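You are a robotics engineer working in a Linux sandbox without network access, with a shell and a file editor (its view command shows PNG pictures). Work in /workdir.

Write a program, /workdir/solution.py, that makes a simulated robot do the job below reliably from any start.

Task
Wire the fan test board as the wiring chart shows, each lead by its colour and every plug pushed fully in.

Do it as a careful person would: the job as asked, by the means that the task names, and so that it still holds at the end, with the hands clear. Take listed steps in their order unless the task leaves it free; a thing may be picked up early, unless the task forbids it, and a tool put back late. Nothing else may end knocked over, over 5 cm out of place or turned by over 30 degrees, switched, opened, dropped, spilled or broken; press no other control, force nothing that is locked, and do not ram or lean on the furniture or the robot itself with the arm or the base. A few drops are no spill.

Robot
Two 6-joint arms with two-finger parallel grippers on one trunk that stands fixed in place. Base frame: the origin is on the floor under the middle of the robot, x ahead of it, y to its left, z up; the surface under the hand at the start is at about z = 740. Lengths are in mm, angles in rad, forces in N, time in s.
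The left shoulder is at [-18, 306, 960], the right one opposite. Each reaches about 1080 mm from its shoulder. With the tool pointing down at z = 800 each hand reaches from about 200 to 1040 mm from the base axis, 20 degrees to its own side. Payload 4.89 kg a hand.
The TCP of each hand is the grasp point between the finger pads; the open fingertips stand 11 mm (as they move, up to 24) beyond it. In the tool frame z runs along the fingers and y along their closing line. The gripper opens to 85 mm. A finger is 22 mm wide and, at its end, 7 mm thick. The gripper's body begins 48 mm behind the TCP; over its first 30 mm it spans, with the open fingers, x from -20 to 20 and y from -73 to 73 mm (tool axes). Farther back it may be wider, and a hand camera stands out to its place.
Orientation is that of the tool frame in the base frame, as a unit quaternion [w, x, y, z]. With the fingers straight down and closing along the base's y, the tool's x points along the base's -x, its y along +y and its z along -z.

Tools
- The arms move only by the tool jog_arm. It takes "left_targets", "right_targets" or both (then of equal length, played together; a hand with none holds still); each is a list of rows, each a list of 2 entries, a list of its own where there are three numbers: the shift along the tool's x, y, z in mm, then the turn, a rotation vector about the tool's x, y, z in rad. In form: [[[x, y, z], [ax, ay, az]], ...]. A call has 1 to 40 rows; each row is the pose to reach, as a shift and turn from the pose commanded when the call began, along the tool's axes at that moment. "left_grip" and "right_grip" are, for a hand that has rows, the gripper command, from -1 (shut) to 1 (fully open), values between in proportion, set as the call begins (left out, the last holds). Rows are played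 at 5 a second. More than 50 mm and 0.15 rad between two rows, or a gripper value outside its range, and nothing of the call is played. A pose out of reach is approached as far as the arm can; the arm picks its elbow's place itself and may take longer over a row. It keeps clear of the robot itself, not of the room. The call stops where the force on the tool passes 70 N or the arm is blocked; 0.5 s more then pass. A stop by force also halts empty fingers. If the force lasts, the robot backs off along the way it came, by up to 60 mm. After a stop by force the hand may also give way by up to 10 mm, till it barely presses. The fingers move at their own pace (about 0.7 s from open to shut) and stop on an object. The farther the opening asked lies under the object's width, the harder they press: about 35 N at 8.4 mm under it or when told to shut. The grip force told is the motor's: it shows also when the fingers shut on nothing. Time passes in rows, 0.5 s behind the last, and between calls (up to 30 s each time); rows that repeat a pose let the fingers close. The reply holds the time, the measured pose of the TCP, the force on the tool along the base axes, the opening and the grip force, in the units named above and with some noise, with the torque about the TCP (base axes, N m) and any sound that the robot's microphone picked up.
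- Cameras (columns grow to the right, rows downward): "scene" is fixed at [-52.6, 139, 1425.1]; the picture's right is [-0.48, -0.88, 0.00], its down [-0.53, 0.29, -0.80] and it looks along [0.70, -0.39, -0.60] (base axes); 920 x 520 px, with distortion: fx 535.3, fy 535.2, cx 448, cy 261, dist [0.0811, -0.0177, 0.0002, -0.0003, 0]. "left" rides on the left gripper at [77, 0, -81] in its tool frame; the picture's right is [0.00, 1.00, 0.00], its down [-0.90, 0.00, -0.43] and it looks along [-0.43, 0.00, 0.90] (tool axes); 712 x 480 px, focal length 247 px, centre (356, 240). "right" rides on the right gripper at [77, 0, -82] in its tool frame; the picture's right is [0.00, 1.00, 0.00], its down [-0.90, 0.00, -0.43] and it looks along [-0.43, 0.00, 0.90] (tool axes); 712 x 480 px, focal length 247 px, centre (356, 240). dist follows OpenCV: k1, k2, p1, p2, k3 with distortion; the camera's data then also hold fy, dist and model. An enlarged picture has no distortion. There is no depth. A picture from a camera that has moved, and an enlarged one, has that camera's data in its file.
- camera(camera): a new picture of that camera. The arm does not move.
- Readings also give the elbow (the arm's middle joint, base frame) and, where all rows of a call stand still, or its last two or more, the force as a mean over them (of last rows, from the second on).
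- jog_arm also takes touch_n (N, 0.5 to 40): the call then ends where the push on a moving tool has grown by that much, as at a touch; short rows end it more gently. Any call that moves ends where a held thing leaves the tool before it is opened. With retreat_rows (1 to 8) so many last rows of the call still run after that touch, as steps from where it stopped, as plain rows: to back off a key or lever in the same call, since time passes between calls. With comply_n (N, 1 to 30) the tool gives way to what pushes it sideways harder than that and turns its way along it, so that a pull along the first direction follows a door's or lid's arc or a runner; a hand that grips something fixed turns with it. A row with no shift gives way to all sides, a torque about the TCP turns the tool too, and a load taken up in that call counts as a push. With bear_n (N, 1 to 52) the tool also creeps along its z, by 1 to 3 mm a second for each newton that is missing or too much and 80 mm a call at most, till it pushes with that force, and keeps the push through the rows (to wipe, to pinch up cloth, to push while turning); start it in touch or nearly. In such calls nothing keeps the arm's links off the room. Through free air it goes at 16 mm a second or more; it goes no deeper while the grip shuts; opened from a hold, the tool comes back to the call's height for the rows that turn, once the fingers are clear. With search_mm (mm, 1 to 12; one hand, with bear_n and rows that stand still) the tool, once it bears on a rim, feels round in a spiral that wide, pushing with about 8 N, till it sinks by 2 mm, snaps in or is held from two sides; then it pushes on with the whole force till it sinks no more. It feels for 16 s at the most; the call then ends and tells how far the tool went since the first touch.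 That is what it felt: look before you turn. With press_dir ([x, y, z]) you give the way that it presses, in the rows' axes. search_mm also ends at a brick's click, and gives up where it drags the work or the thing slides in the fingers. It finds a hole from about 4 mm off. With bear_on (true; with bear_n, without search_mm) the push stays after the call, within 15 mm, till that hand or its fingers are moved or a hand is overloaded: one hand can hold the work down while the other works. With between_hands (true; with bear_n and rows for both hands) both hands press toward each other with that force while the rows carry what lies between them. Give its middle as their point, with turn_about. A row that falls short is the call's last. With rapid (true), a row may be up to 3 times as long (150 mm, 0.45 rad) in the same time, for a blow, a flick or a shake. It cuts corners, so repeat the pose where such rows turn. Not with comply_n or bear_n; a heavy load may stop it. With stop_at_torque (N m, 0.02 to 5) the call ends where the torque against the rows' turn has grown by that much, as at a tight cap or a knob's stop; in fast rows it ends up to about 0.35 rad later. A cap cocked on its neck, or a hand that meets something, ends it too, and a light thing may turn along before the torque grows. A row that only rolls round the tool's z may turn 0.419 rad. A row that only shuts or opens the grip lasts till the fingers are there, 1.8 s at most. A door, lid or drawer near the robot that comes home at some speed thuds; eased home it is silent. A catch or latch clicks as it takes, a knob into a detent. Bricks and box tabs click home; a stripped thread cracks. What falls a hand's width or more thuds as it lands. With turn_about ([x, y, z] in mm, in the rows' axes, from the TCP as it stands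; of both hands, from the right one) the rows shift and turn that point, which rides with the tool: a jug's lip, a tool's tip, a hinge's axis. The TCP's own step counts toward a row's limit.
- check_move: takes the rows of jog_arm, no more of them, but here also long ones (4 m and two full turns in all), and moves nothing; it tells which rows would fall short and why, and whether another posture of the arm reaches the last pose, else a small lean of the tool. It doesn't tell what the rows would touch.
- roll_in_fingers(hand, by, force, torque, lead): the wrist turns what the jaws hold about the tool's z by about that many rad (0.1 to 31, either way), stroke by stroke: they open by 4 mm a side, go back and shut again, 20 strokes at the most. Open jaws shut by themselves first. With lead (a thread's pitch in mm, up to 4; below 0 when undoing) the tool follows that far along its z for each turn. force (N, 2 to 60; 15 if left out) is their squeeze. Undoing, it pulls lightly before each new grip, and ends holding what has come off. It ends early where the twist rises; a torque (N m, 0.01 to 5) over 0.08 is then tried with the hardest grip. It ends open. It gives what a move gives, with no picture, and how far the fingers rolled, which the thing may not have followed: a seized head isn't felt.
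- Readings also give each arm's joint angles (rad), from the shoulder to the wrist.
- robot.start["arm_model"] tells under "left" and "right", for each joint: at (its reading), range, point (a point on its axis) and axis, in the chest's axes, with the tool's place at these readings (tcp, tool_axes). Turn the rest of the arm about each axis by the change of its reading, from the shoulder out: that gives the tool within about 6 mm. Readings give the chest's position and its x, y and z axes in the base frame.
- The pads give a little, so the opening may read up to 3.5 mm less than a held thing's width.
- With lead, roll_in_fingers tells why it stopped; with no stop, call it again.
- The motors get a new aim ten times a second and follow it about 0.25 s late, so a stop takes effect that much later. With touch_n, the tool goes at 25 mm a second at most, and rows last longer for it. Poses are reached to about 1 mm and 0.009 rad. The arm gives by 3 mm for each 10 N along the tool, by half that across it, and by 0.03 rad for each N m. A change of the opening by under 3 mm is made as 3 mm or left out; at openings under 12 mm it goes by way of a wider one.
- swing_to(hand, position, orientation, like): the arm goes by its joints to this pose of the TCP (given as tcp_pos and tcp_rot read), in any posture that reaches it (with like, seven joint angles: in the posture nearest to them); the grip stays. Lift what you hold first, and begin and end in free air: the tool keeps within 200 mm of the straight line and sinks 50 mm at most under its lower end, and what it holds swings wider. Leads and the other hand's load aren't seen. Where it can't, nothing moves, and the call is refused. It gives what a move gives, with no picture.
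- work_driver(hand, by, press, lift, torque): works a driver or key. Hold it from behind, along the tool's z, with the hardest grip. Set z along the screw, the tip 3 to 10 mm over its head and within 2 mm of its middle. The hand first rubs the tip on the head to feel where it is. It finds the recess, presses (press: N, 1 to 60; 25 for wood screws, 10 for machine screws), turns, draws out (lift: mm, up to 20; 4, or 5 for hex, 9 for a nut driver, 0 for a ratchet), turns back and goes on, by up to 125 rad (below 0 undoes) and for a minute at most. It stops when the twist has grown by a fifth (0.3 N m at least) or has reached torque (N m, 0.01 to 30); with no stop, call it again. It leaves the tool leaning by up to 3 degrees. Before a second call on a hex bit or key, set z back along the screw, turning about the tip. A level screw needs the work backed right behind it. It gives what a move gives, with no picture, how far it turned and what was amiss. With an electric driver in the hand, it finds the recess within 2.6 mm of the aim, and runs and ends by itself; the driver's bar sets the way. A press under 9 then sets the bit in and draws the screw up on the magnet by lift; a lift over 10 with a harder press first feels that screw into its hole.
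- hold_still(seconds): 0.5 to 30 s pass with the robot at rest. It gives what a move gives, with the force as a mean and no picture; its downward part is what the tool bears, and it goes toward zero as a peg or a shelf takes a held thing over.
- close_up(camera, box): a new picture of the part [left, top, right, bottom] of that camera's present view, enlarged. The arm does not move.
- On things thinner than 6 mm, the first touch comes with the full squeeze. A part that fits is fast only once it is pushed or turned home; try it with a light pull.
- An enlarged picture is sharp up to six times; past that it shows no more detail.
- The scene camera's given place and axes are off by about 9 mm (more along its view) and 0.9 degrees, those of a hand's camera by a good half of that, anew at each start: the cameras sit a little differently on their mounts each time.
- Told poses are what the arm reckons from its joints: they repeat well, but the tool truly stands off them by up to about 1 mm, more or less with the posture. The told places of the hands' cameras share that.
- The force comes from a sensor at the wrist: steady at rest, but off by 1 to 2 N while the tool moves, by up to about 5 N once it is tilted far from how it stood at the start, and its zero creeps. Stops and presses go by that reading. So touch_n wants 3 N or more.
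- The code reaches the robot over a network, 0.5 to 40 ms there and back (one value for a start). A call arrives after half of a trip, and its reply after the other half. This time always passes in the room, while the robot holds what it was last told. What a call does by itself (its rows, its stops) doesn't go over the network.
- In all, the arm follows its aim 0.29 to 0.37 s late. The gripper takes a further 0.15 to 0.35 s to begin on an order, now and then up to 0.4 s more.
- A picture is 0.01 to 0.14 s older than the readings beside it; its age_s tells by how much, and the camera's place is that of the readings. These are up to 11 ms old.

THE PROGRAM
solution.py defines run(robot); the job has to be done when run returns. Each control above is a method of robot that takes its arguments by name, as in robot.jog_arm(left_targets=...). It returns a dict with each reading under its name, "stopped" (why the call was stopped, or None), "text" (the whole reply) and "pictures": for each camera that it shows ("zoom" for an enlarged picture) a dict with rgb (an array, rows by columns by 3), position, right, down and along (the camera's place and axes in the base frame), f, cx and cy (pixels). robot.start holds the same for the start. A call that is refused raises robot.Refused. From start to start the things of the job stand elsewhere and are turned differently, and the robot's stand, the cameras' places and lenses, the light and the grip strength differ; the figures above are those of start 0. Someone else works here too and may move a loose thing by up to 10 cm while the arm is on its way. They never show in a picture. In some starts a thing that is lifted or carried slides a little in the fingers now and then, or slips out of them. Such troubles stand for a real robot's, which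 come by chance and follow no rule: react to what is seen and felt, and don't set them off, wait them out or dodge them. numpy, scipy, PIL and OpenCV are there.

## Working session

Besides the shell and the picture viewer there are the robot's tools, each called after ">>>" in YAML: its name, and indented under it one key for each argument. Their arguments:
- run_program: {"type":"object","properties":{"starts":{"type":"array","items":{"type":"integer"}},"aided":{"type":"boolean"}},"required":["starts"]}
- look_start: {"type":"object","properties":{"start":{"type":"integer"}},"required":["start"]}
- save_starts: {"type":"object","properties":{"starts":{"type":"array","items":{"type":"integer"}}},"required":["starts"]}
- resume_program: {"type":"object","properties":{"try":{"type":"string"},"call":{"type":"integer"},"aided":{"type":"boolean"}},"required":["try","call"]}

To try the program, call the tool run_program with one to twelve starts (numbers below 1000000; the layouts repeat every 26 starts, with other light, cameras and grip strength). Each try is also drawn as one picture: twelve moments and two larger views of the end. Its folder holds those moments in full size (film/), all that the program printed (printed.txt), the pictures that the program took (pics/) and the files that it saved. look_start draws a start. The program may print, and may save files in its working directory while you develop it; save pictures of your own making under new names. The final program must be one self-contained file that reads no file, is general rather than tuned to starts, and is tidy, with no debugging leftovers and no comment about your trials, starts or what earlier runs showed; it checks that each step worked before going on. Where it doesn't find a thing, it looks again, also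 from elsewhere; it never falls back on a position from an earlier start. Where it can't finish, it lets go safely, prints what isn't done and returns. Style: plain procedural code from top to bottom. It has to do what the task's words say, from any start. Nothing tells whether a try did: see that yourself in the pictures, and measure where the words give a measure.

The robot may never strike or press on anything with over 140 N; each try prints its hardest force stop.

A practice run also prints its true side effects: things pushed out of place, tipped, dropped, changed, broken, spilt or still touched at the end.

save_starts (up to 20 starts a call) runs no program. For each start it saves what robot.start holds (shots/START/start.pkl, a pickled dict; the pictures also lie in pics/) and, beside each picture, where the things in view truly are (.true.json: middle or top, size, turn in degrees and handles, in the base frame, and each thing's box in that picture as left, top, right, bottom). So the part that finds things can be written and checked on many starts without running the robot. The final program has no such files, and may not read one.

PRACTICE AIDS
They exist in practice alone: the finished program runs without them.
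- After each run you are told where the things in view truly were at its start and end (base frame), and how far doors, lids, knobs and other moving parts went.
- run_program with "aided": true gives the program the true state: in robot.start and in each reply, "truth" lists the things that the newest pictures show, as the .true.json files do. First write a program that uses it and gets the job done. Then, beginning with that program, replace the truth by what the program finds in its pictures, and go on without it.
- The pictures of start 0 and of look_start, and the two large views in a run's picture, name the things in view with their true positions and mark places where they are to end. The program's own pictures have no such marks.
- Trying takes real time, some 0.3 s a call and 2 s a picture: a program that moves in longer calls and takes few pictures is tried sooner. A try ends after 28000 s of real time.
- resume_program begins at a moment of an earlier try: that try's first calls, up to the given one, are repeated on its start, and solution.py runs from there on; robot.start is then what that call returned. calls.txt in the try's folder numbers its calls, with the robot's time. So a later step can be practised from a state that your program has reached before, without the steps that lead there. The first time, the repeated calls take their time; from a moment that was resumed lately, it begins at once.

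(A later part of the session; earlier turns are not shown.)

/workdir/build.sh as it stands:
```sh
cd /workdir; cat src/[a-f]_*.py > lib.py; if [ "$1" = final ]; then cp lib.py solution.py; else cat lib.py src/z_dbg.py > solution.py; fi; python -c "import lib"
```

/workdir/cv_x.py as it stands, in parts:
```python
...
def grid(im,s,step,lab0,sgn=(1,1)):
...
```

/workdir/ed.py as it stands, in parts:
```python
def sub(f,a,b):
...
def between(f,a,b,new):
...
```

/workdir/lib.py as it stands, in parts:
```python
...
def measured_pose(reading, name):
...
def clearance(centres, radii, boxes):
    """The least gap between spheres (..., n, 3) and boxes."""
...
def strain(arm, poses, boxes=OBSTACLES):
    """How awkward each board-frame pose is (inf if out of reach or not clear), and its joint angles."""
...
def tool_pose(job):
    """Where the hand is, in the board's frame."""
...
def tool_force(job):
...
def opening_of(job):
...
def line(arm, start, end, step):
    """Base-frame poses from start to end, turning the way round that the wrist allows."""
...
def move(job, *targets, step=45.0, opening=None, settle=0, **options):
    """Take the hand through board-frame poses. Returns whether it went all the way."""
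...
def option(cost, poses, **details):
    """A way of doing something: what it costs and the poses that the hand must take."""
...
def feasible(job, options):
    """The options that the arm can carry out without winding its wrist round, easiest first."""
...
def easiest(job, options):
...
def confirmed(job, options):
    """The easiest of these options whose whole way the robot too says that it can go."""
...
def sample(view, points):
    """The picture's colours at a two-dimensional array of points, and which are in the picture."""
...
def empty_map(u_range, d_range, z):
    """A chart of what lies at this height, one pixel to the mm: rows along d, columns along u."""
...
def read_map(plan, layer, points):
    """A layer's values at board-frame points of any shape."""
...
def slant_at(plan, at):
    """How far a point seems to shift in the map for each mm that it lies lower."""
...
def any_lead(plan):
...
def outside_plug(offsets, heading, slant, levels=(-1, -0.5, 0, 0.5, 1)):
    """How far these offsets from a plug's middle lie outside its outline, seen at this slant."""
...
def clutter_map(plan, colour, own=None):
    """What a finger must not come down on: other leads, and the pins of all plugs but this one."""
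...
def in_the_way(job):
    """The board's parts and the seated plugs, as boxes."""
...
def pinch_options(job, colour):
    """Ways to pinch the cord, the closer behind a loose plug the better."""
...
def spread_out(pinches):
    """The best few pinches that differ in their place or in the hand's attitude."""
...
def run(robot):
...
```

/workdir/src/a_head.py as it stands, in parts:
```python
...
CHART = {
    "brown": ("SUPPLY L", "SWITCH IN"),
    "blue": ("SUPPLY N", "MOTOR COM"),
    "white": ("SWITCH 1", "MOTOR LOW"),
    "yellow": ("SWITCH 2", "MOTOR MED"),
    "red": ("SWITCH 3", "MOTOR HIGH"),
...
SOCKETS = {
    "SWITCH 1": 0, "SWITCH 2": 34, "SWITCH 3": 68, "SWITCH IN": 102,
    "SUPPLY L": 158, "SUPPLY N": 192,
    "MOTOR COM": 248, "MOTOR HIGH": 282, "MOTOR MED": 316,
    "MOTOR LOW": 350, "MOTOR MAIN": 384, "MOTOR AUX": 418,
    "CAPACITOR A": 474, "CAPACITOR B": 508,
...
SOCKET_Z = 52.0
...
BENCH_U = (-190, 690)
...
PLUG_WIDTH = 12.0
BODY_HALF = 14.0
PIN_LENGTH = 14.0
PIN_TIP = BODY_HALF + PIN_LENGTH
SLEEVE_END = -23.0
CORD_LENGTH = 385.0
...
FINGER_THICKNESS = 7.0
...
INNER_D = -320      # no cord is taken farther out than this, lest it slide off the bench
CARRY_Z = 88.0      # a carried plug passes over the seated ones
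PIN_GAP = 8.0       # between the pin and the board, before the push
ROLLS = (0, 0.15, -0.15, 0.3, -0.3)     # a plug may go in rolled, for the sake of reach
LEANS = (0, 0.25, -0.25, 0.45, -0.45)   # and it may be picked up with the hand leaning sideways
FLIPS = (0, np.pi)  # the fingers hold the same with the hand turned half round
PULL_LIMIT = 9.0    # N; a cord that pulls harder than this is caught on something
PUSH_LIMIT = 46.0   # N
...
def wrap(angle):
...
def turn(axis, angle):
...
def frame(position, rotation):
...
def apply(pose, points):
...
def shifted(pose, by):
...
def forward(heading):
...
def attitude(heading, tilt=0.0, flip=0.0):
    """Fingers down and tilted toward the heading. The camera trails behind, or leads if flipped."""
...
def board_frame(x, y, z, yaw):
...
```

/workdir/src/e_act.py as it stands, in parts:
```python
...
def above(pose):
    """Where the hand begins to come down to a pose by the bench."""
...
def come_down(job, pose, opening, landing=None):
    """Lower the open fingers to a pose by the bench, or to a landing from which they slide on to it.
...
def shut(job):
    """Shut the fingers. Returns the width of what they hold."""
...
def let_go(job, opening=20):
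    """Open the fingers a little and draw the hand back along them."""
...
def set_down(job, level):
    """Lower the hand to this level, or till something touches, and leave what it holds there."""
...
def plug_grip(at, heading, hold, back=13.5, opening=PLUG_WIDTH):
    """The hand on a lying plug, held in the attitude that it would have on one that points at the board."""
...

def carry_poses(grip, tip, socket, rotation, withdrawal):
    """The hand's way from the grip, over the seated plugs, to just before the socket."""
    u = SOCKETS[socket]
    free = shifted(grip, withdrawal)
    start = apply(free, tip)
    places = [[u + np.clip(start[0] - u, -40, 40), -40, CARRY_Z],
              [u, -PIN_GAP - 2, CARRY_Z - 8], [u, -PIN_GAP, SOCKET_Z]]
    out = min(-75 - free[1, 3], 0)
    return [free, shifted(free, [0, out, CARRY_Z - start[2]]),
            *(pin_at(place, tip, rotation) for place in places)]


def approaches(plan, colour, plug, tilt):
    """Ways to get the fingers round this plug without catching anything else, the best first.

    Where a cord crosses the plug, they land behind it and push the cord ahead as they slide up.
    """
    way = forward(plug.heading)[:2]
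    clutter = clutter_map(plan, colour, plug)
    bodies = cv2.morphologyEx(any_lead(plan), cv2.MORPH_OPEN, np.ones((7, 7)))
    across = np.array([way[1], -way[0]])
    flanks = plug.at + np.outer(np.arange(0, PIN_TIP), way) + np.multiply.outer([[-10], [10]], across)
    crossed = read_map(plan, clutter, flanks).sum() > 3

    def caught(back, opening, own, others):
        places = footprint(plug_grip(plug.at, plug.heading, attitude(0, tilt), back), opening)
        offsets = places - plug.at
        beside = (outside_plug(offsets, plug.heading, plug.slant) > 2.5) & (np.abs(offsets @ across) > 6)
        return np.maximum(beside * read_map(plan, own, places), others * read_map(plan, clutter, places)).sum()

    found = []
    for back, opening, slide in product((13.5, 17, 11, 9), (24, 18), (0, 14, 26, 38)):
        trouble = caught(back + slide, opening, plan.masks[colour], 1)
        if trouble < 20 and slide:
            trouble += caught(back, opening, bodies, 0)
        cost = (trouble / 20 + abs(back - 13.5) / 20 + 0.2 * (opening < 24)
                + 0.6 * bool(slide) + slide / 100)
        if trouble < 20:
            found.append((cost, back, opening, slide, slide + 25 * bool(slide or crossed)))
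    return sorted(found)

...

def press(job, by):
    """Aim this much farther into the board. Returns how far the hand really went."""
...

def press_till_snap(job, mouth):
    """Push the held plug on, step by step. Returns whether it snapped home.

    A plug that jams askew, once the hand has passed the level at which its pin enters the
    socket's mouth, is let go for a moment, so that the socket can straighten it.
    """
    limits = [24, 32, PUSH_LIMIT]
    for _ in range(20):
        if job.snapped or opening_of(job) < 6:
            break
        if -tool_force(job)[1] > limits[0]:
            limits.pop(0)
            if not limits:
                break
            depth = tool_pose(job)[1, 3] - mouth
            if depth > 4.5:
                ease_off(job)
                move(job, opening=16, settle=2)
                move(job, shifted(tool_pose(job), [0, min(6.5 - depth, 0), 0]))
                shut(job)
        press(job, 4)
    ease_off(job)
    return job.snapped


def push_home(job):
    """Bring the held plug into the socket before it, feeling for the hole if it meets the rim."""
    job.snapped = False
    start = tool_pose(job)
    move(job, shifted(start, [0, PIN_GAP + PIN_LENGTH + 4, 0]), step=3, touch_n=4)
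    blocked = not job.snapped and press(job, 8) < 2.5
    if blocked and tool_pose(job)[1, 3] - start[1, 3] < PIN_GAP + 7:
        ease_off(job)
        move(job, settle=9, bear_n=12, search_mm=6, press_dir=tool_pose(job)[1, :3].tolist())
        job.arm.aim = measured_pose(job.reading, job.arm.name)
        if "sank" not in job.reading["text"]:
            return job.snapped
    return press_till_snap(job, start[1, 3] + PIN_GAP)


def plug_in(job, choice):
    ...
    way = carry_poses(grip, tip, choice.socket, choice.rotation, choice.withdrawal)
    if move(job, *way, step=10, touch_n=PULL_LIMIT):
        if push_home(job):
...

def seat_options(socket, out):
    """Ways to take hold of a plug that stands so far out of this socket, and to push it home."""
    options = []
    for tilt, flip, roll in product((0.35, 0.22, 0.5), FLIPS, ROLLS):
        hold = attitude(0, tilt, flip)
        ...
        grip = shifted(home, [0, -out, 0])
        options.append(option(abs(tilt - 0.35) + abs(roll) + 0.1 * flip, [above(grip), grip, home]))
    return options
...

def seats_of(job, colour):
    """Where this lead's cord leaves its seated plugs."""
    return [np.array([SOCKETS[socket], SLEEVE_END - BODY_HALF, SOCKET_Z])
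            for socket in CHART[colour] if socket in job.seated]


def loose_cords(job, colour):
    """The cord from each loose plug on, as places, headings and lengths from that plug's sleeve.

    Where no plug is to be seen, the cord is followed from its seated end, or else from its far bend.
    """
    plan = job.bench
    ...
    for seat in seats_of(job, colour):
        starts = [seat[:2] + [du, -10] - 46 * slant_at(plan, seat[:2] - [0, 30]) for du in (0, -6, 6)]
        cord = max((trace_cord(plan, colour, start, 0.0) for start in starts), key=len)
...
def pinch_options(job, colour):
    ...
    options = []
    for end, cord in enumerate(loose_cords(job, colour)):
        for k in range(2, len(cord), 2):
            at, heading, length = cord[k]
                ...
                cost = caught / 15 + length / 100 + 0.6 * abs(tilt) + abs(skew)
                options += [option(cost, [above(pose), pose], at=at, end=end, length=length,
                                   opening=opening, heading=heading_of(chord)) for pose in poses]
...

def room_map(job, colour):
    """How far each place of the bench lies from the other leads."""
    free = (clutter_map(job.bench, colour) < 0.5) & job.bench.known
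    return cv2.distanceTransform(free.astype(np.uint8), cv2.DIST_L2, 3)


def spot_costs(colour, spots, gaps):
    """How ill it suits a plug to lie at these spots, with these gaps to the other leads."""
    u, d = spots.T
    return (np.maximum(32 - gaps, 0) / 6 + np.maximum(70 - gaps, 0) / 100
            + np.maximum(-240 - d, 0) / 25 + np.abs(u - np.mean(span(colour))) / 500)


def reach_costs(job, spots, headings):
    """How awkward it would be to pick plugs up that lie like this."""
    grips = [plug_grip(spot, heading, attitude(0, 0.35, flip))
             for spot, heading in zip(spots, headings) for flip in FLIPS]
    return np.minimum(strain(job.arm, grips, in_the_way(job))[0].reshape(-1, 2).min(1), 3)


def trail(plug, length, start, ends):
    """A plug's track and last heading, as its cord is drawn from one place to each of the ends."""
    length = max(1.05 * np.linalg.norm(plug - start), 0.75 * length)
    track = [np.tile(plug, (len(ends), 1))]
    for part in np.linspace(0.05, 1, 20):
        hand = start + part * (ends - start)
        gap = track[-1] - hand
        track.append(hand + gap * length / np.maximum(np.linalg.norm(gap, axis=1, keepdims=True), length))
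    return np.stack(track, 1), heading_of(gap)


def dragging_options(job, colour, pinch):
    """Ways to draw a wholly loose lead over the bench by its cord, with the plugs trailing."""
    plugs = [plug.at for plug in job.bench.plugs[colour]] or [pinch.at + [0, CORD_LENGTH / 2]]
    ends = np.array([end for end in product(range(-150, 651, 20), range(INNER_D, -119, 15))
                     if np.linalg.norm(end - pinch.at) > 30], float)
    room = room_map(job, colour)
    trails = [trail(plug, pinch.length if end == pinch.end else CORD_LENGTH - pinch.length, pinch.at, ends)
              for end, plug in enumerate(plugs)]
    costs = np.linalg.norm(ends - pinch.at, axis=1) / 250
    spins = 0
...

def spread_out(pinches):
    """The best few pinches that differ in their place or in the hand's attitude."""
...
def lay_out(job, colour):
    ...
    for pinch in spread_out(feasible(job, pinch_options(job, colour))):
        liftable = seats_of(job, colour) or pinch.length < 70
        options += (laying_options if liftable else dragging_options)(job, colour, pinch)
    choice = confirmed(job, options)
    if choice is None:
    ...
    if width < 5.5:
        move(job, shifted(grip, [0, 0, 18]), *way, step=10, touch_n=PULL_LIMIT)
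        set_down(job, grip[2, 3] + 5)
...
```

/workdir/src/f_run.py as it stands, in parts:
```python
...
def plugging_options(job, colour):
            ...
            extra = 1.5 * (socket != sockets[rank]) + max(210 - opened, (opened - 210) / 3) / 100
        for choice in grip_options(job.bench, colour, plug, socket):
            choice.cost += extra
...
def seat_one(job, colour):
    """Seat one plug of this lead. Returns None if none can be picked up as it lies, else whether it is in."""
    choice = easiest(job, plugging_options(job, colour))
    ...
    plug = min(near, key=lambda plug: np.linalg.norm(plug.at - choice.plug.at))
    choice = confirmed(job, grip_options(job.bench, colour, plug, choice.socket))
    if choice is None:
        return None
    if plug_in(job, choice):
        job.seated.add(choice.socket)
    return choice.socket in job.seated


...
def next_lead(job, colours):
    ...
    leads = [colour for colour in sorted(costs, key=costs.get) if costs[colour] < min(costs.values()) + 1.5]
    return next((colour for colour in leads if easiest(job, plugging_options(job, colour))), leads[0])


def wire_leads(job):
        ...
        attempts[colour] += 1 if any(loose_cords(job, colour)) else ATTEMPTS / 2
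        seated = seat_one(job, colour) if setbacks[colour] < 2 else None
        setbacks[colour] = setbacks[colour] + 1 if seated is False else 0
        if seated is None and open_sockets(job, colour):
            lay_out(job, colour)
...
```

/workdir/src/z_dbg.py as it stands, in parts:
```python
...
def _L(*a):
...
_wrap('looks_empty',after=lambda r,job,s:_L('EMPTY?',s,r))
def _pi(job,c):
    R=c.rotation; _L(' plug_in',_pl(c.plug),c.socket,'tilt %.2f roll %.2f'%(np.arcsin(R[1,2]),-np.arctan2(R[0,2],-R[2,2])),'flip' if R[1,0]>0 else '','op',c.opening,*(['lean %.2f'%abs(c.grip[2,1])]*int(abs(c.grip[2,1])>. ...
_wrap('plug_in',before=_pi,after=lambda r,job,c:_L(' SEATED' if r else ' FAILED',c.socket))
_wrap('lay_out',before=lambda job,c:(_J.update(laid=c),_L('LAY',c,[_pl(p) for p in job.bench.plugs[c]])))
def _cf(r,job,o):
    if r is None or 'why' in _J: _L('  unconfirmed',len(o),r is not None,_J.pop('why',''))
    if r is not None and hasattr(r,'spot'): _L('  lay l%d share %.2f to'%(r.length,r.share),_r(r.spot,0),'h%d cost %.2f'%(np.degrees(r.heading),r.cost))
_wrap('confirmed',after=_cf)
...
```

```bash
cd /workdir && cat ed.py t4.py t6.py && python - <<'E'
from ed import *
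between('e_act.py','def carry_poses','def press(job, by)','''def carry_poses(grip, tip, socket, rotation, withdrawal):
    """The hand's way from the grip, up and over the seated plugs, to just before the socket."""
    u = SOCKETS[socket]
    free = shifted(grip, withdrawal)
    start = apply(free, tip)
    lifted = shifted(free, [0, 0, CARRY_Z - start[2]])
    places = [[u + np.clip(start[0] - u, -40, 40), -40, CARRY_Z],
              [u, -PIN_GAP - 2, CARRY_Z - 8], [u, -PIN_GAP, SOCKET_Z]]
    return [free, lifted, shifted(lifted, [0, min(-75 - free[1, 3], 0), 0]),
            *(pin_at(place, tip, rotation) for place in places)]


def approaches(job, colour, plug):
    """Ways to get the fingers round this plug without catching anything else, the best first.

    Where a cord crosses the plug, they land behind it and push the cord ahead as they slide up.
    The plug is then withdrawn from under whatever hangs over it, before it is lifted.
    """
    plan = job.bench
    along, aside = np.meshgrid(np.arange(-65, PIN_TIP + 3), np.arange(-20, 21.0), indexing="ij")
    offsets = np.stack([aside, along], -1) @ turn("z", plug.heading)[:2, :2].T
    places, aside = plug.at + offsets, np.abs(aside)
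    beside = (outside_plug(offsets, plug.heading, plug.slant) > 2.5) & (aside > 6)
    others = read_map(plan, clutter_map(plan, colour, plug), places)
    own = read_map(plan, plan.masks[colour], places) * beside
    bodies = read_map(plan, cv2.morphologyEx(any_lead(plan), cv2.MORPH_OPEN, np.ones((7, 7))), places)
    across = others * (aside < 5) + own * (aside < 11)
    level = np.dstack([places, np.full_like(along, SOCKET_Z)])[:, 14:-14]
    roofed = along[(across.sum(1) > 2.5) | (clearance(level, 0, in_the_way(job)) < 3), 0]

    def footprint(back, opening):
        return (np.abs(along + back - 9) < 14) & (aside < opening / 2 + FINGER_THICKNESS + 1)

    found = []
    for back, opening, slide in product((13.5, 17, 11, 9), (24, 18), (0, 14, 26, 38)):
        grip, landing = footprint(back, opening), footprint(back + slide, opening)
        if (across[landing].sum() < 15 and (bodies * beside)[grip | landing].sum() < 15
                and (not slide or across[grip].sum() > 5)):
            brushed = (np.maximum(own, others) * np.where(aside < opening / 2 + 4, 1, 0.3))[landing].sum()
            cost = (min(brushed / 20, np.sqrt(brushed / 20)) + abs(back - 13.5) / 20
                    + 0.2 * (opening < 24) + 0.6 * bool(slide) + slide / 100)
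            first = roofed[roofed > 5 - back - slide].min(initial=PIN_TIP + 5)
            found.append((cost, back, opening, slide, PIN_TIP + 5 - first))
    return sorted(found)


def grip_options(job, colour, plug, socket):
    """Ways to take this plug to this socket."""
    options = []
    for (trouble, back, opening, slide, withdraw), tilt, lean, flip in product(
            approaches(job, colour, plug)[:3], TILTS, LEANS, FLIPS):
        upright = attitude(0, tilt, flip)
        grip = plug_grip(plug.at, plug.heading, turn("y", lean) @ upright, back)
        landing = plug_grip(plug.at, plug.heading, turn("y", lean) @ upright, back + slide, opening)
        tip = tip_in_tool(grip, plug.at, plug.heading)
        withdrawal = [0, 0, 4 if withdraw else 18] - withdraw * forward(plug.heading)
        for roll in ROLLS:
            rotation = turn("y", roll) @ upright
            way = carry_poses(grip, tip, socket, rotation, withdrawal)
            poses = [above(landing), grip, *way[1:], shifted(way[-1], [0, PIN_GAP + PIN_LENGTH, 0])]
            options.append(option(
                trouble + abs(tilt - TILTS[0]) + abs(roll) + 2.5 * abs(lean) + 0.1 * flip, poses,
                plug=plug, socket=socket, trouble=trouble, landing=landing, grip=grip,
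                opening=opening, withdrawal=withdrawal, upright=upright, rotation=rotation))
    return options


''')
between('e_act.py','def press_till_snap','def seat_options','''def press_till_snap(job, mouth):
    """Push the held plug on, step by step. Returns whether it snapped home.

    A plug that jams askew, once the hand has passed the level at which its pin enters the
    socket's mouth, is let go for a moment, so that the socket can straighten it.
    """
    limits = [24, 32, PUSH_LIMIT]
    for _ in range(20):
        if job.snapped or opening_of(job) < 6:
            break
        if -tool_force(job)[1] > limits[0]:
            limits.pop(0)
            depth = tool_pose(job)[1, 3] - mouth
            if not limits or depth > PIN_LENGTH + 3:
                break
            if depth > 4.5:
                ease_off(job)
                move(job, opening=16, settle=2)
                move(job, shifted(tool_pose(job), [0, min(6.5 - depth, 0), 0]))
                shut(job)
        press(job, 4)
    ease_off(job)
    return job.snapped


def push_home(job):
    """Bring the held plug into the socket before it, feeling for the hole if it meets the rim.

    A hole that turns up far from its place means that the plug has tipped in the fingers, so
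    it is not let go. How far a seated plug drew the hand aside refines the board's place.
    """
    job.snapped = False
    start = tool_pose(job)
    mouth = start[1, 3] + PIN_GAP
    move(job, shifted(start, [0, PIN_GAP + PIN_LENGTH + 4, 0]), step=3, touch_n=4)
    if not job.snapped and press(job, 8) < 2.5 and tool_pose(job)[1, 3] < mouth + 7:
        ease_off(job)
        move(job, settle=9, bear_n=12, search_mm=6, press_dir=tool_pose(job)[1, :3].tolist())
        job.arm.aim = measured_pose(job.reading, job.arm.name)
        if "sank" not in job.reading["text"] and not job.snapped:
            return False
        if np.linalg.norm((tool_pose(job) - start)[[0, 2], 3]) > 4:
            mouth = np.inf
    if press_till_snap(job, mouth):
        drawn = np.clip(tool_pose(job)[0, 3] - start[0, 3], -2, 2)
        job.arm.board = job.arm.board @ board_frame(drawn / 2, 0, 0, 0)
    return job.snapped


def lay_aside(job, colour, choice, tip):
    """Lay the held plug down where it is easy to pick up again."""
    here = tool_pose(job)
    pin = apply(here, tip)
    raised = shifted(here, [0, min(-40 - pin[1], 0), CARRY_Z - pin[2]])
    options = []
    for cost, spot, heading in spots_for(job, colour, choice.plug, SLEEVE_END):
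        place = np.array([*spot, PLUG_WIDTH / 2 + 1]) + PIN_TIP * forward(heading)
        laid = pin_at(place, tip, turn("z", heading) @ choice.upright)
        options.append(option(cost, [raised, shifted(laid, [0, 0, CARRY_Z - 7]), laid]))
    laying = confirmed(job, options)
    *way, laid = laying.poses if laying else (raised, shifted(choice.grip, [0, 0, CARRY_Z]), choice.grip)
    move(job, *way, step=10, touch_n=PULL_LIMIT)
    set_down(job, laid[2, 3])


def plug_in(job, colour, choice):
    """Pick a plug up and push it into its socket, or else lay it aside. Returns whether it was picked up.

    A plug that would tow its lead's other end far along the row is only laid aside, which
    opens the loop, so that the other end can be seated first.
    """
    reached = come_down(job, choice.grip, choice.opening, choice.landing)
    if not reached or abs(shut(job) - PLUG_WIDTH) > 1.5:
        job.failed.append(choice.grip)
        let_go(job, choice.opening)
        return False
    grip = tool_pose(job)
    tip = tip_in_tool(grip, choice.plug.at, choice.plug.heading)
    way = carry_poses(grip, tip, choice.socket, choice.rotation, choice.withdrawal)
    towing = any(abs(other.at[0] - SOCKETS[choice.socket]) > CORD_LENGTH - 20
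                 and np.linalg.norm(other.at - choice.plug.at) < 90
                 for other in other_plugs(job, colour, choice.plug))
    if move(job, *way[:2 if towing else None], step=10, touch_n=PULL_LIMIT) and not towing:
        if push_home(job):
            job.seated.add(choice.socket)
        else:
            move(job, way[-1], step=5)
    if choice.socket in job.seated or opening_of(job) < 2:
        let_go(job)
    else:
        lay_aside(job, colour, choice, tip)
    return True


''')
sub('e_act.py','product((0.35, 0.22, 0.5), FLIPS, ROLLS)','product(TILTS, FLIPS, ROLLS)')
sub('e_act.py','option(abs(tilt - 0.35) + abs(roll) + 0.1 * flip, [above(grip), grip, home])','option(abs(tilt - TILTS[0]) + abs(roll) + 0.1 * flip, [above(grip), grip, home])')
sub('a_head.py','''ROLLS = (0, 0.15, -0.15, 0.3, -0.3)     # a plug may go in rolled, for the sake of reach
LEANS = (0, 0.25, -0.25, 0.45, -0.45)   # and it may be picked up with the hand leaning sideways
''','''TILTS = (0.35, 0.22, 0.5)               # of the fingers on a plug, toward its pin
ROLLS = (0, 0.15, -0.15, 0.3, -0.3)     # a plug may go in rolled, for the sake of reach
LEANS = (0, 0.25, -0.25)                # and it may be picked up with the hand leaning sideways
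''')
between('e_act.py','def seats_of','def loose_cords','''def seats_of(job, colour):
    """Where this lead's cord leaves its seated plugs, seen from above."""
    return [np.array([SOCKETS[socket], SLEEVE_END - BODY_HALF])
            for socket in CHART[colour] if socket in job.seated]


def other_plugs(job, colour, plug):
    return [other for other in job.bench.plugs[colour] if other is not plug]


''')
sub('e_act.py',"starts = [seat[:2] + [du, -10] - 46 * slant_at(plan, seat[:2] - [0, 30]) for du in (0, -6, 6)]","starts = [seat + [du, -10] - 46 * slant_at(plan, seat - [0, 30]) for du in (0, -6, 6)]")
sub('e_act.py','''    for end, cord in enumerate(loose_cords(job, colour)):
''','''    for cord, plug in zip(loose_cords(job, colour), plan.plugs[colour] or [None, None]):
''')
sub('e_act.py','at=at, end=end, length=length,','at=at, plug=plug, length=length,')
between('e_act.py','def room_map','def spread_out','''def room_map(job, colour):
    """How far each place of the bench lies from the other leads, and from this one's hanging end."""
    plan = job.bench
    free = ((clutter_map(plan, colour) < 0.5) & plan.known).astype(np.uint8)
    for seat in seats_of(job, colour):
        cv2.polylines(free, [(seat - plan.corner - [[0, 0], [0, 150]]).astype(np.int32)], False, 0, 4)
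    return cv2.distanceTransform(free, cv2.DIST_L2, 3)


def spot_costs(job, colour, room, tracks):
    """How ill it suits a plug to come along these tracks and lie at their ends."""
    u, d = tracks[:, -1].T
    gaps = read_map(job.bench, room, tracks)
    middle = np.mean(span(colour))
    costs = (np.maximum(32 - gaps[:, -1], 0) / 6 + np.maximum(70 - gaps[:, -1], 0) / 100
             + np.maximum(14 - gaps, 0).mean(1) / 7 + np.maximum(np.abs(d + 165) - 75, 0) / 25
             + np.abs(u - middle) / 500)
    for seat in seats_of(job, colour):
        costs += np.maximum(80 - (u - seat[0]) * np.sign(middle - seat[0]), 0) / 80
    return costs


def reach_costs(job, spots, headings):
    """How awkward it would be to pick plugs up that lie like this."""
    grips = [plug_grip(spot, heading, attitude(0, TILTS[0], flip))
             for spot, heading in zip(spots, headings) for flip in FLIPS]
    return np.minimum(strain(job.arm, grips, in_the_way(job))[0].reshape(-1, 2).min(1), 3)


def trail(plug, length, start, ends):
    """A plug's track and last heading, as its cord is drawn from one place to each of the ends."""
    length = max(1.05 * np.linalg.norm(plug.at - start), 0.75 * length)
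    track = [np.tile(plug.at, (len(ends), 1))]
    for part in np.linspace(0.05, 1, 20):
        hand = start + part * (ends - start)
        gap = track[-1] - hand
        track.append(hand + gap * length / np.maximum(np.linalg.norm(gap, axis=1, keepdims=True), length))
    towed = np.linalg.norm(track[-1] - plug.at, axis=1) > 10
    return np.stack(track, 1), np.where(towed, heading_of(gap), plug.heading)


def within_cord(job, colour, ends, length):
    """Which of these places a point of the cord can be taken to, this far behind a loose plug."""
    allowed = ((ends >= [BENCH_U[0] + 30, INNER_D]) & (ends < [BENCH_U[1] - 30, -75])).all(1)
    for seat in seats_of(job, colour):
        allowed &= np.linalg.norm(ends - seat, axis=1) < CORD_LENGTH - max(length, 0) - 45
    return allowed


def dragging_options(job, colour, pinch):
    """Ways to draw a lead over the bench by its cord, with its loose plugs trailing."""
    ends = np.array(list(product(range(-150, 651, 20), range(INNER_D, -119, 15))), float)
    ends = ends[within_cord(job, colour, ends, pinch.length) & (np.linalg.norm(ends - pinch.at, axis=1) > 30)]
    if not len(ends):
        return []
    heading = pinch.heading if seats_of(job, colour) else 0.0
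    unseen = SimpleNamespace(at=pinch.at + pinch.length * forward(heading)[:2], heading=heading)
    plugs = job.bench.plugs[colour] or [unseen]
    room = room_map(job, colour)
    trails = [trail(plug, pinch.length if pinch.plug in (plug, None) else CORD_LENGTH - pinch.length,
                    pinch.at, ends) for plug in plugs]
    costs = 0.7 + np.linalg.norm(ends - pinch.at, axis=1) / 250
    spins = 0
    for plug, (track, headings) in zip(plugs, trails):
        idle = np.linalg.norm(track[:, -1] - plug.at, axis=1) < 20
        costs += spot_costs(job, colour, room, track) + 2 * idle / len(plugs)
        spins = spins + ~idle * wrap(headings - heading_of(plug.at - pinch.at)) / len(plugs)
    if len(plugs) == 2:
        costs += np.maximum(32 - np.linalg.norm(trails[0][0][:, -1] - trails[1][0][:, -1], axis=1), 0) / 8
    best = np.argsort(costs)[:150]
    costs[best] += np.mean([reach_costs(job, track[best, -1], ways[best]) for track, ways in trails], 0)
    options = []
    for k, part in product(sorted(best, key=costs.__getitem__)[:50], (1, 0.5, 0)):
        spin = turn("z", part * spins[k])
        drawn = frame([*ends[k], 0] - spin @ [*pinch.at, 0], spin) @ pinch.poses[1]
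        lift = [0, 0, min(10 + pinch.length / 4, 40)]
        options.append(option(
            pinch.cost + costs[k] + 0.3 * (1 - part) * abs(spins[k]),
            [*pinch.poses, shifted(pinch.poses[1], lift), shifted(drawn, lift), shifted(drawn, [0, 0, 8])],
            opening=pinch.opening, dbg=("drag", pinch.length, trails[0][0][k, -1], trails[0][1][k])))
    return options


def spots_for(job, colour, plug, length):
    """Where a plug may be laid that is held this far behind its sleeve, and which way pointing.

    The best come first, with their costs: they open the cord's loop and leave it on the bench.
    """
    others = other_plugs(job, colour, plug)
    seats = [SimpleNamespace(at=seat, heading=0.0) for seat in seats_of(job, colour)]
    anchor = [*seats, *others, plug][0]
    u, d, skews = (grid.ravel() for grid in np.meshgrid(
        np.arange(-100, 621, 20.0), np.arange(-270, -89, 20.0), [0, 0.5, -0.5, 1, -1]))
    spots = np.stack([u, d], 1)
    headings = heading_of(spots - anchor.at + 170 * forward(anchor.heading)[:2]) + skews
    ways = np.stack([-np.sin(headings), np.cos(headings)], 1)
    reach = length - SLEEVE_END
    ends = spots - reach * ways
    room = room_map(job, colour)
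    tracks = spots[:, None] - ways[:, None] * np.linspace(reach + 25, 0, 8)[:, None]
    costs = (spot_costs(job, colour, room, tracks) + 0.4 * np.abs(skews)
             + np.linalg.norm(spots - plug.at, axis=1) / 400 + 0.1 * np.abs(wrap(headings - plug.heading)))
    trails = [trail(other, CORD_LENGTH - length, plug.at, ends) for other in others]
    if not seats:
        rest = trails[0][0][:, -1] if trails else plug.at
        side = np.sign(plug.at[0] - anchor.at[0]) or np.sign(u - anchor.at[0])
        slack = np.sqrt(np.maximum((CORD_LENGTH + 30) ** 2 - ((spots - rest) ** 2).sum(1), 0))
        costs += (np.maximum(80 - side * (u - anchor.at[0]), 0) / 20
                  + np.maximum(INNER_D - (d + rest[..., 1] - slack) / 2, 0) / 30
                  + sum(spot_costs(job, colour, room, track) for track, _ in trails))
    allowed = within_cord(job, colour, ends, length)
    best = [k for k in np.argsort(costs) if allowed[k]][:400]
    for track, facing in [(tracks, headings), *trails] if best else ():
        costs[best] += reach_costs(job, track[best, -1], facing[best])
    return [(costs[k], spots[k], headings[k]) for k in sorted(best, key=costs.__getitem__)[:40]]


def laying_options(job, colour, pinch):
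    """Ways to lift a cord close behind a plug till that hangs free, and to lay it out again elsewhere."""
    if pinch.plug is None or pinch.length > 70:
        return []
    reach = pinch.length - SLEEVE_END
    grip = pinch.poses[1]
    options = []
    for cost, spot, heading in spots_for(job, colour, pinch.plug, pinch.length):
        way = forward(heading)
        spin = turn("z", heading - pinch.heading)
        laid = frame([*spot, 0] - reach * way - spin @ [*pinch.at, 0], spin) @ grip
        hung = shifted(laid, max(reach - 20, 15) * way + [0, 0, reach + 45])
        poses = [*pinch.poses, shifted(grip, [0, 0, reach + 45]), hung,
                 shifted(laid, 15 * way + [0, 0, 12]), shifted(laid, [0, 0, 8])]
        options.append(option(pinch.cost + cost, poses, opening=pinch.opening,
                              dbg=("lift", pinch.length, spot, heading)))
    return options


''')
sub('e_act.py','''        liftable = seats_of(job, colour) or pinch.length < 70
        options += (laying_options if liftable else dragging_options)(job, colour, pinch)
''','''        options += laying_options(job, colour, pinch) + dragging_options(job, colour, pinch)
''')
sub('e_act.py','move(job, shifted(grip, [0, 0, 18]), *way, step=10','move(job, *way, step=10')
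sub('e_act.py','if pinch.plug in (plug, None) else','if pinch.plug is plug or not pinch.plug else')
sub('f_run.py','grip_options(job.bench, colour, plug, socket)','grip_options(job, colour, plug, socket)')
sub('f_run.py','''    choice = confirmed(job, grip_options(job.bench, colour, plug, choice.socket))
    if choice is None:
        return None
    if plug_in(job, choice):
        job.seated.add(choice.socket)
    return choice.socket in job.seated
''','''    choice = confirmed(job, grip_options(job, colour, plug, choice.socket))
    return choice and plug_in(job, colour, choice)
''')
sub('f_run.py','"""Seat one plug of this lead. Returns None if none can be picked up as it lies, else whether it is in."""','"""Take a plug of this lead to its socket. Returns whether it was picked up, or None if none can be."""')
sub('f_run.py','''    return next((colour for colour in leads if easiest(job, plugging_options(job, colour))), leads[0])
''','''    for colour in leads:
        choice = easiest(job, plugging_options(job, colour))
        if choice and choice.trouble < 1.3:
            return colour
    return leads[0]
''')
sub('f_run.py','''        seated = seat_one(job, colour) if setbacks[colour] < 2 else None
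        setbacks[colour] = setbacks[colour] + 1 if seated is False else 0
        if seated is None and open_sockets(job, colour):''','''        picked = seat_one(job, colour) if setbacks[colour] < 2 else None
        setbacks[colour] = setbacks[colour] + 1 if picked is False else 0
        if picked is None and open_sockets(job, colour):''')
sub('e_act.py','    def footprint(back, opening):','    def under_hand(back, opening):')
sub('e_act.py','grip, landing = footprint(back, opening), footprint(back + slide, opening)','grip, landing = under_hand(back, opening), under_hand(back + slide, opening)')
sub('z_dbg.py','def _pi(job,c):','def _pi(job,col,c):')
sub('z_dbg.py',"""after=lambda r,job,c:_L(' SEATED' if r else ' FAILED',c.socket))""","""after=lambda r,job,col,c:_L(' SEATED' if c.socket in job.seated else ' MOVED' if r else ' FAILED',c.socket))
_wrap('lay_aside',before=lambda job,c,*a:(_J.update(laid=c),_L('ASIDE')))""")
sub('z_dbg.py',"""    if r is not None and hasattr(r,'spot'): _L('  lay l%d share %.2f to'%(r.length,r.share),_r(r.spot,0),'h%d cost %.2f'%(np.degrees(r.heading),r.cost))""","""    if r is not None and hasattr(r,'dbg'): _L('  lay l%d %s to'%(r.dbg[1],r.dbg[0]),_r(r.dbg[2],0),'h%d cost %.2f'%(np.degrees(r.dbg[3]),r.cost))""")
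sub('e_act.py','options.append(option(cost, [raised, shifted(laid, [0, 0, CARRY_Z - 7]), laid]))','options.append(option(cost, [raised, shifted(laid, [0, 0, CARRY_Z - 7]), laid], dbg=("aside", 0, spot, heading)))')
E
sh build.sh
```

```text
def sub(f,a,b):
    f='src/'+f; s=open(f).read(); assert s.count(a)==1,(f,s.count(a),a); open(f,'w').write(s.replace(a,b))
def between(f,a,b,new):
    f='src/'+f; s=open(f).read(); i=s.index(a); j=s.index(b,i) if b else len(s); open(f,'w').write(s[:i]+new+s[j:])
from vw import *
import time,re,sys,glob
class Fake:
    def check_move(s,**k): return {'text':'every row is in reach'}
def setmap(job,run,ns):
    job.bench=empty_map(BENCH_U,BENCH_D,6)
    for n in ns: paint(job.bench,*load(run,n)[:3])
    note_plugs(job)
def job_at(run,c=None,ns=None):
    f=sorted(glob.glob(f'runs/{run}/c0*.pkl'))[0] if c is None else f'runs/{run}/c{c:04d}.pkl'
    d,pics=pickle.load(open(f,'rb')); job=SimpleNamespace(**d); job.robot=Fake()
    if ns is None:
        w=2 if c is None else int(re.search(r'survey c%d w(\d+)'%c,open(f'runs/{run}/log.txt').read())[1]); ns=(w-1,w)
    setmap(job,run,ns); return job
def desc(ch):
    if ch is None: return '-'
    return '%.1f'%ch.cost+('L%d'%(100*abs(ch.grip[2,1])) if abs(ch.grip[2,1])>.1 else '')+('s%d'%np.linalg.norm((ch.grip-ch.landing)[:2,3]) if ch.withdrawal[2]<9 else '')
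RUNS='016_start1 016_start2 016_start3 016_start4 013_start5 016_start7 016_start8 016_start9 013_start10 016_start11 016_start12 016_start13 013_start14 013_start16'.split()
if __name__=='__main__':
  for run in RUNS:
    job=job_at(run); out=[]; t=time.time()
    for c in ('white','red','purple'):
        r=[]
        for p in sorted(job.bench.plugs[c],key=lambda p:p.at[0]):
            s=open_sockets(job,c)[-1]
            r.append(desc(easiest(job,grip_options(job.bench,c,p,s))))
        out.append(c[:2]+' '+'/'.join(r))
    print(run[9:],' '.join(out),'%.0fs'%(time.time()-t),next_lead(job,list(CHART)),flush=True)
from t4 import *
def before(run,pat):
    L=open(f'runs/{run}/log.txt').read().split('\n'); i=[k for k,l in enumerate(L) if re.search(pat,l)][0]
    s=[x for x in L[:i] if 'survey' in x][-1]; return job_at(run,int(re.search(r'c(\d+) w',s)[1]))
def lay(job,c):
    t=time.time(); o=[]
    for p in spread_out(feasible(job,pinch_options(job,c))):
        o+=(laying_options if seats_of(job,c) or p.length<70 else dragging_options)(job,c,p)
    r=easiest(job,o)
    print('  ',c,[(*np.round(p.at).tolist(),round(np.degrees(p.heading))) for p in job.bench.plugs[c]],desc(easiest(job,plugging_options(job,c))),'|',len(o),r and (r.length,r.share,np.round(r.spot).tolist(),round(np.degrees(r.heading)),round(float(r.cost),2),np.round(r.poses[1][:2,3]).tolist(),np.round(r.poses[-1][:2,3]).tolist()),'%.1fs'%(time.time()-t))
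if __name__=='__main__':
  for run in '016_start13 013_start16 013_start10 016_start4 016_start8 016_start11 016_start7'.split():
    try: job=before(run,'LAY white')
    except IndexError: continue
    print(run,end=''); lay(job,'white')
  job=before('016_start3','SEAT green'); lay(job,'green')
  job=job_at('013_start5'); lay(job,'purple')
```

```bash
cd /workdir && cat > t7.py <<'E'
from t4 import *
def desc(ch):
    if ch is None: return '-'
    return '%s c%.1f t%.1f op%d'%(ch.socket,ch.cost,ch.trouble,ch.opening)+(' L' if abs(ch.grip[2,1])>.1 else '')+(' s%d w%d'%(np.linalg.norm((ch.grip-ch.landing)[:2,3]),np.linalg.norm(ch.withdrawal[:2])) if ch.withdrawal[2]<9 else '')
def draw(run,c,colour,box=(-140,500,-350,30),s=.93):
    job=job_at(run,c); job.failed=[]; t=time.time()
    w=int(re.search(r'survey c%d w(\d+)'%c,open(f'runs/{run}/log.txt').read())[1])
    plan=empty_map(box[:2],box[2:],6); raw=np.zeros(plan.known.shape+(3,),np.uint8)
    for n in (w-1,w):
        rgb,seen=sample(load(run,n)[0],plan.points); raw[seen]=rgb[seen]
    im=cv2.resize(np.ascontiguousarray(raw[::-1]),None,fx=s,fy=s,interpolation=cv2.INTER_AREA)
    P=lambda p:(int((p[0]-box[0])*s),int((box[3]-p[1])*s))
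    def arrow(p,h,col): cv2.arrowedLine(im,P(p-20*forward(h)[:2]),P(p+25*forward(h)[:2]),col,2,tipLength=.3)
    ch=easiest(job,plugging_options(job,colour)); txt=desc(ch)
    if ch:
        cv2.circle(im,P(ch.plug.at),14,(0,255,0),1)
        sp=spots_for(job,colour,ch.plug,SLEEVE_END)
        if sp:
            arrow(sp[0][1],sp[0][2],(0,255,255)); txt+=' | aside %.1f'%sp[0][0]
            for o in other_plugs(job,colour,ch.plug):
                tr,h=trail(o,CORD_LENGTH-SLEEVE_END,ch.plug.at,(sp[0][1])[None]); cv2.circle(im,P(tr[0,-1]),5,(0,255,255),2)
    t1=time.time(); o=[]
    for p in spread_out(feasible(job,pinch_options(job,colour))): o+=laying_options(job,colour,p)+dragging_options(job,colour,p)
    r=easiest(job,o)
    if r:
        txt+=' | %s l%d %.1f'%(*r.dbg[:2],r.cost); arrow(r.dbg[2],r.dbg[3],(255,0,255)); cv2.line(im,P(r.poses[1][:2,3]),P(r.poses[-1][:2,3]),(0,0,0),1); cv2.circle(im,P(r.poses[1][:2,3]),4,(0,0,0),1)
    print(run[4:],c,colour,txt,'%.0f+%.0fs'%(t1-t,time.time()-t1),flush=True)
    cv2.putText(im,'%s c%d %s'%(run[9:],c,colour),(4,im.shape[0]-6),0,.5,(255,0,255),1)
    return np.pad(im,((1,1),(1,1),(0,0)))
if __name__=='__main__':
    ims=[draw(a.split(':')[0],int(a.split(':')[1]),a.split(':')[2]) for a in sys.argv[1:]]
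    while len(ims)%3: ims.append(ims[0]*0)
    cv2.imwrite('v/w.png',np.vstack([np.hstack(ims[i:i+3]) for i in range(0,len(ims),3)])[...,::-1])
E
R=017_start; python t7.py ${R}16:150:red ${R}16:171:red ${R}16:246:red ${R}4:156:yellow ${R}4:265:white ${R}3:278:white ${R}3:236:green ${R}12:267:white ${R}12:290:white
```

```text
start16 150 red MOTOR HIGH c1.4 t0.7 op24 L | aside 1.5 | lift l45 3.3 1+3s
start16 171 red MOTOR HIGH c3.7 t2.8 op18 L s25 w53 | aside 1.4 | lift l15 13.7 1+3s
start16 246 red MOTOR HIGH c1.3 t1.3 op24 | aside 1.3 | drag l95 5.5 1+2s
start4 156 yellow MOTOR MED c1.0 t0.7 op18 | aside 0.5 | lift l15 0.7 0+2s
start4 265 white MOTOR LOW c1.8 t0.0 op24 L | aside 1.9 | lift l15 2.7 3+6s
start3 278 white MOTOR LOW c1.4 t0.0 op24 L | aside 2.1 | lift l35 2.9 3+5s
start3 236 green - | drag l75 3.0 0+2s
start12 267 white MOTOR LOW c1.5 t0.1 op24 L | aside 3.9 | lift l55 4.3 3+6s
start12 290 white SWITCH 1 c2.8 t2.8 op18 | aside 0.7 | drag l185 9.3 0+1s
```

View /workdir/v/w.png

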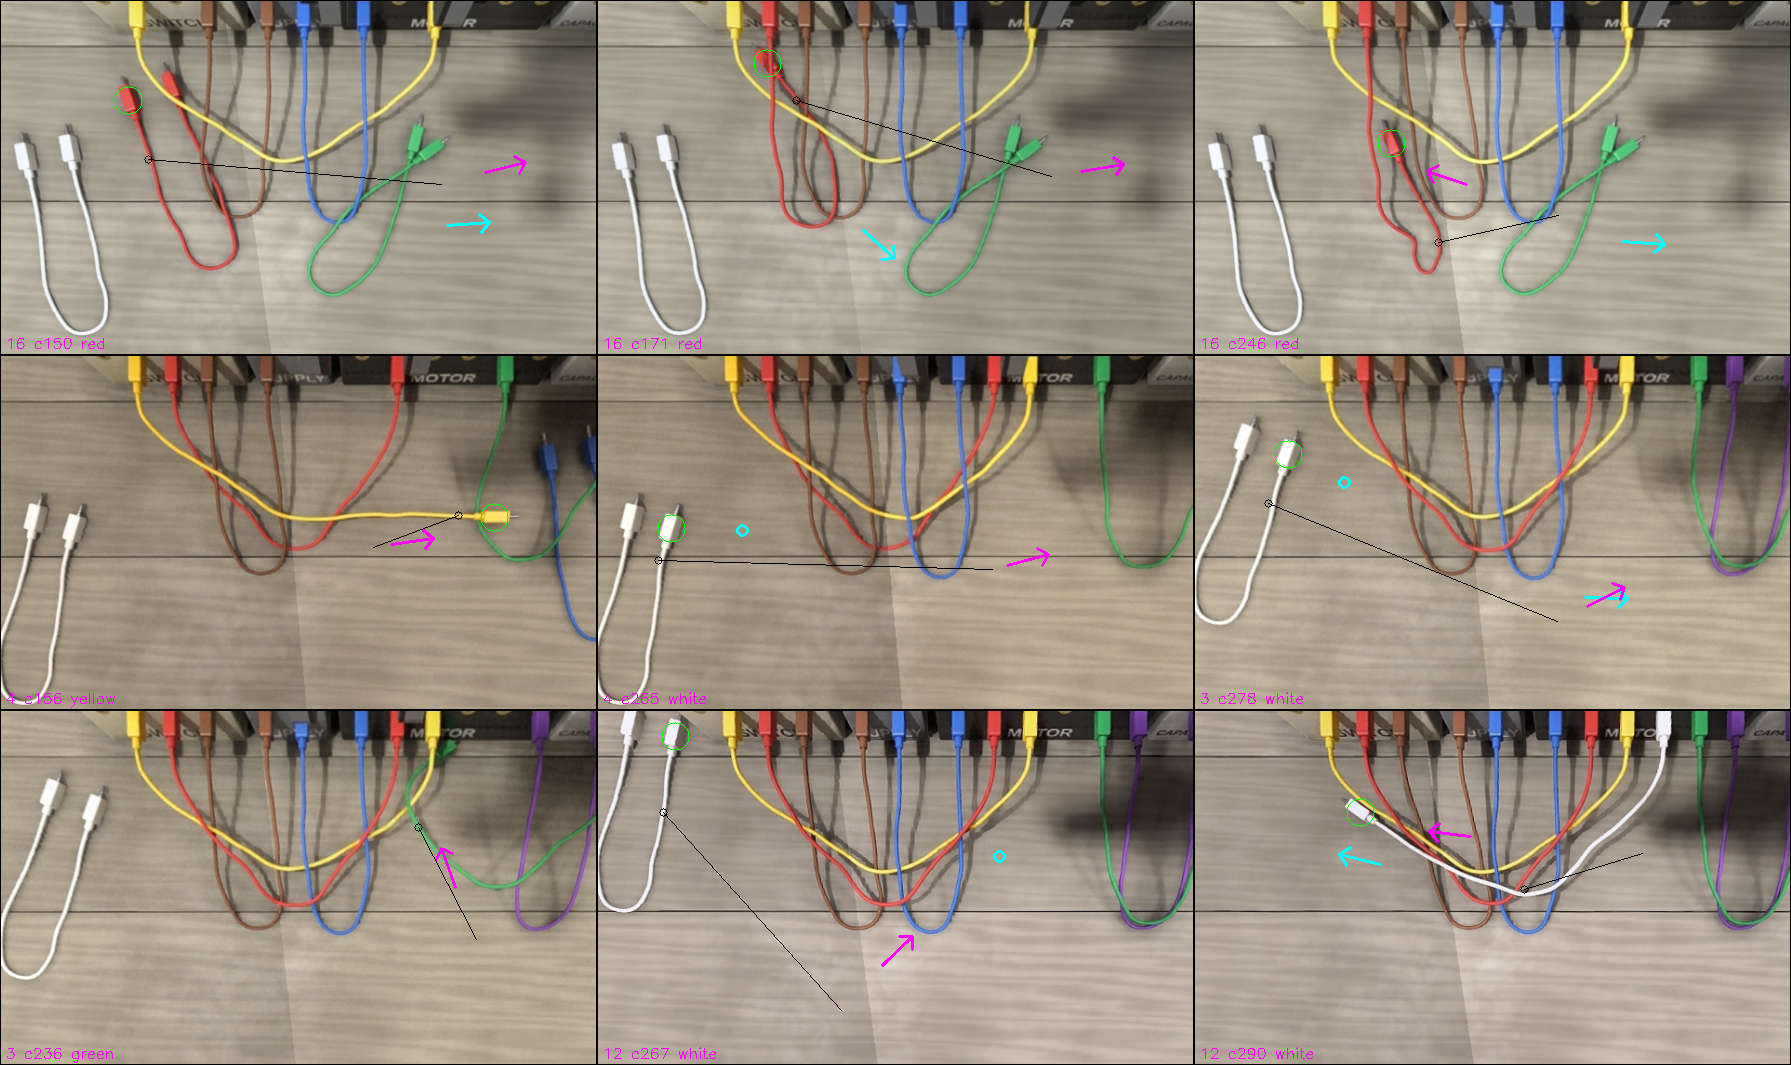

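```bash
cd /workdir && python - <<'E'
from ed import *
between('e_act.py','def trail','def within_cord','''def trail(plug, length, start, ends):
    """A plug's track and last heading, as its cord is drawn from one place to each of the ends.

    While the cord lies in a loop, the plug starts off backward along it.
    """
    apart = np.linalg.norm(plug.at - start)
    length = max(1.05 * apart, 0.75 * length)
    pull = np.linalg.norm(ends - plug.at, axis=1, keepdims=True) - length
    backward = -np.clip(0.4 * pull, 0, length - apart) * forward(plug.heading)[:2]
    track = [plug.at + part * backward for part in (0, 0.5, 1)]
    for part in np.linspace(0.05, 1, 20):
        hand = start + part * (ends - start)
        gap = track[-1] - hand
        track.append(hand + gap * length / np.maximum(np.linalg.norm(gap, axis=1, keepdims=True), length))
    return np.stack(track, 1), np.where(pull[:, 0] > 10, heading_of(gap), plug.heading)


''')
sub('e_act.py','''    middle = np.mean(span(colour))
    costs = (np.maximum(32 - gaps[:, -1], 0) / 6 + np.maximum(70 - gaps[:, -1], 0) / 100
             + np.maximum(14 - gaps, 0).mean(1) / 7 + np.maximum(np.abs(d + 165) - 75, 0) / 25
             + np.abs(u - middle) / 500)
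''','''    grazing = (np.maximum(1 - gaps[:, 1:] / 14, 0) * np.linalg.norm(np.diff(tracks, axis=1), axis=2)).sum(1)
    middle = np.mean(span(colour))
    costs = (np.maximum(32 - gaps[:, -1], 0) / 6 + np.maximum(70 - gaps[:, -1], 0) / 100 + grazing / 25
             + np.maximum(np.abs(d + 165) - 75, 0) / 25 + np.abs(u - middle) / 500)
''')
E
sh build.sh; python - <<'E'
from t7 import *
job=job_at('017_start16',150,(19,20,21))
for p in job.bench.plugs['red']: print(np.round(p.at),[np.round(a,1).tolist() for a in approaches(job,'red',p)[:3]])
print(desc(easiest(job,plugging_options(job,'red'))))
job=job_at('017_start16',150)
for p in job.bench.plugs['red']: print(np.round(p.at),round(p.score,2),np.round(p.slant,2),[np.round(a,1).tolist() for a in approaches(job,'red',p)[:3]])
E
R=017_start; python t7.py ${R}16:392:white ${R}9:357:white ${R}15:219:white ${R}13:270:white ${R}4:265:white ${R}3:278:white ${R}15:426:green ${R}12:267:white ${R}16:543:green
```

```text
[ -2. -77.] [[0.0, 13.5, 24.0, 0.0, 0.0], [0.1, 11.0, 24.0, 0.0, 0.0], [0.2, 17.0, 24.0, 0.0, 0.0]]
[ 44. -62.] [[1.5, 17.0, 18.0, 38.0, 18.0], [1.6, 13.5, 18.0, 38.0, 18.0], [1.7, 17.0, 24.0, 38.0, 18.0]]
MOTOR HIGH c2.0 t1.5 op18 s37 w18
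[ -3. -77.] 0.92 [ 0.63 -0.39] [[0.7, 13.5, 24.0, 0.0, 0.0], [0.8, 11.0, 24.0, 0.0, 0.0], [0.9, 17.0, 24.0, 0.0, 0.0]]
start16 392 white - | drag l215 9.3 2+2s
start9 357 white MOTOR LOW c0.9 t0.1 op24 | aside 1.9 | lift l25 2.2 3+5s
start15 219 white MOTOR LOW c1.9 t0.0 op24 L | aside 4.5 | lift l35 6.1 3+4s
start13 270 white - | lift l45 3.1 2+5s
start4 265 white MOTOR LOW c1.8 t0.0 op24 L | aside 1.9 | lift l15 2.8 3+6s
start3 278 white MOTOR LOW c1.4 t0.0 op24 L | aside 1.7 | lift l35 2.6 3+5s
start15 426 green - | drag l75 2.2 0+2s
start12 267 white MOTOR LOW c1.5 t0.1 op24 L | aside 2.6 | lift l45 3.9 3+6s
start16 543 green - | drag l192 5.5 0+1s
```

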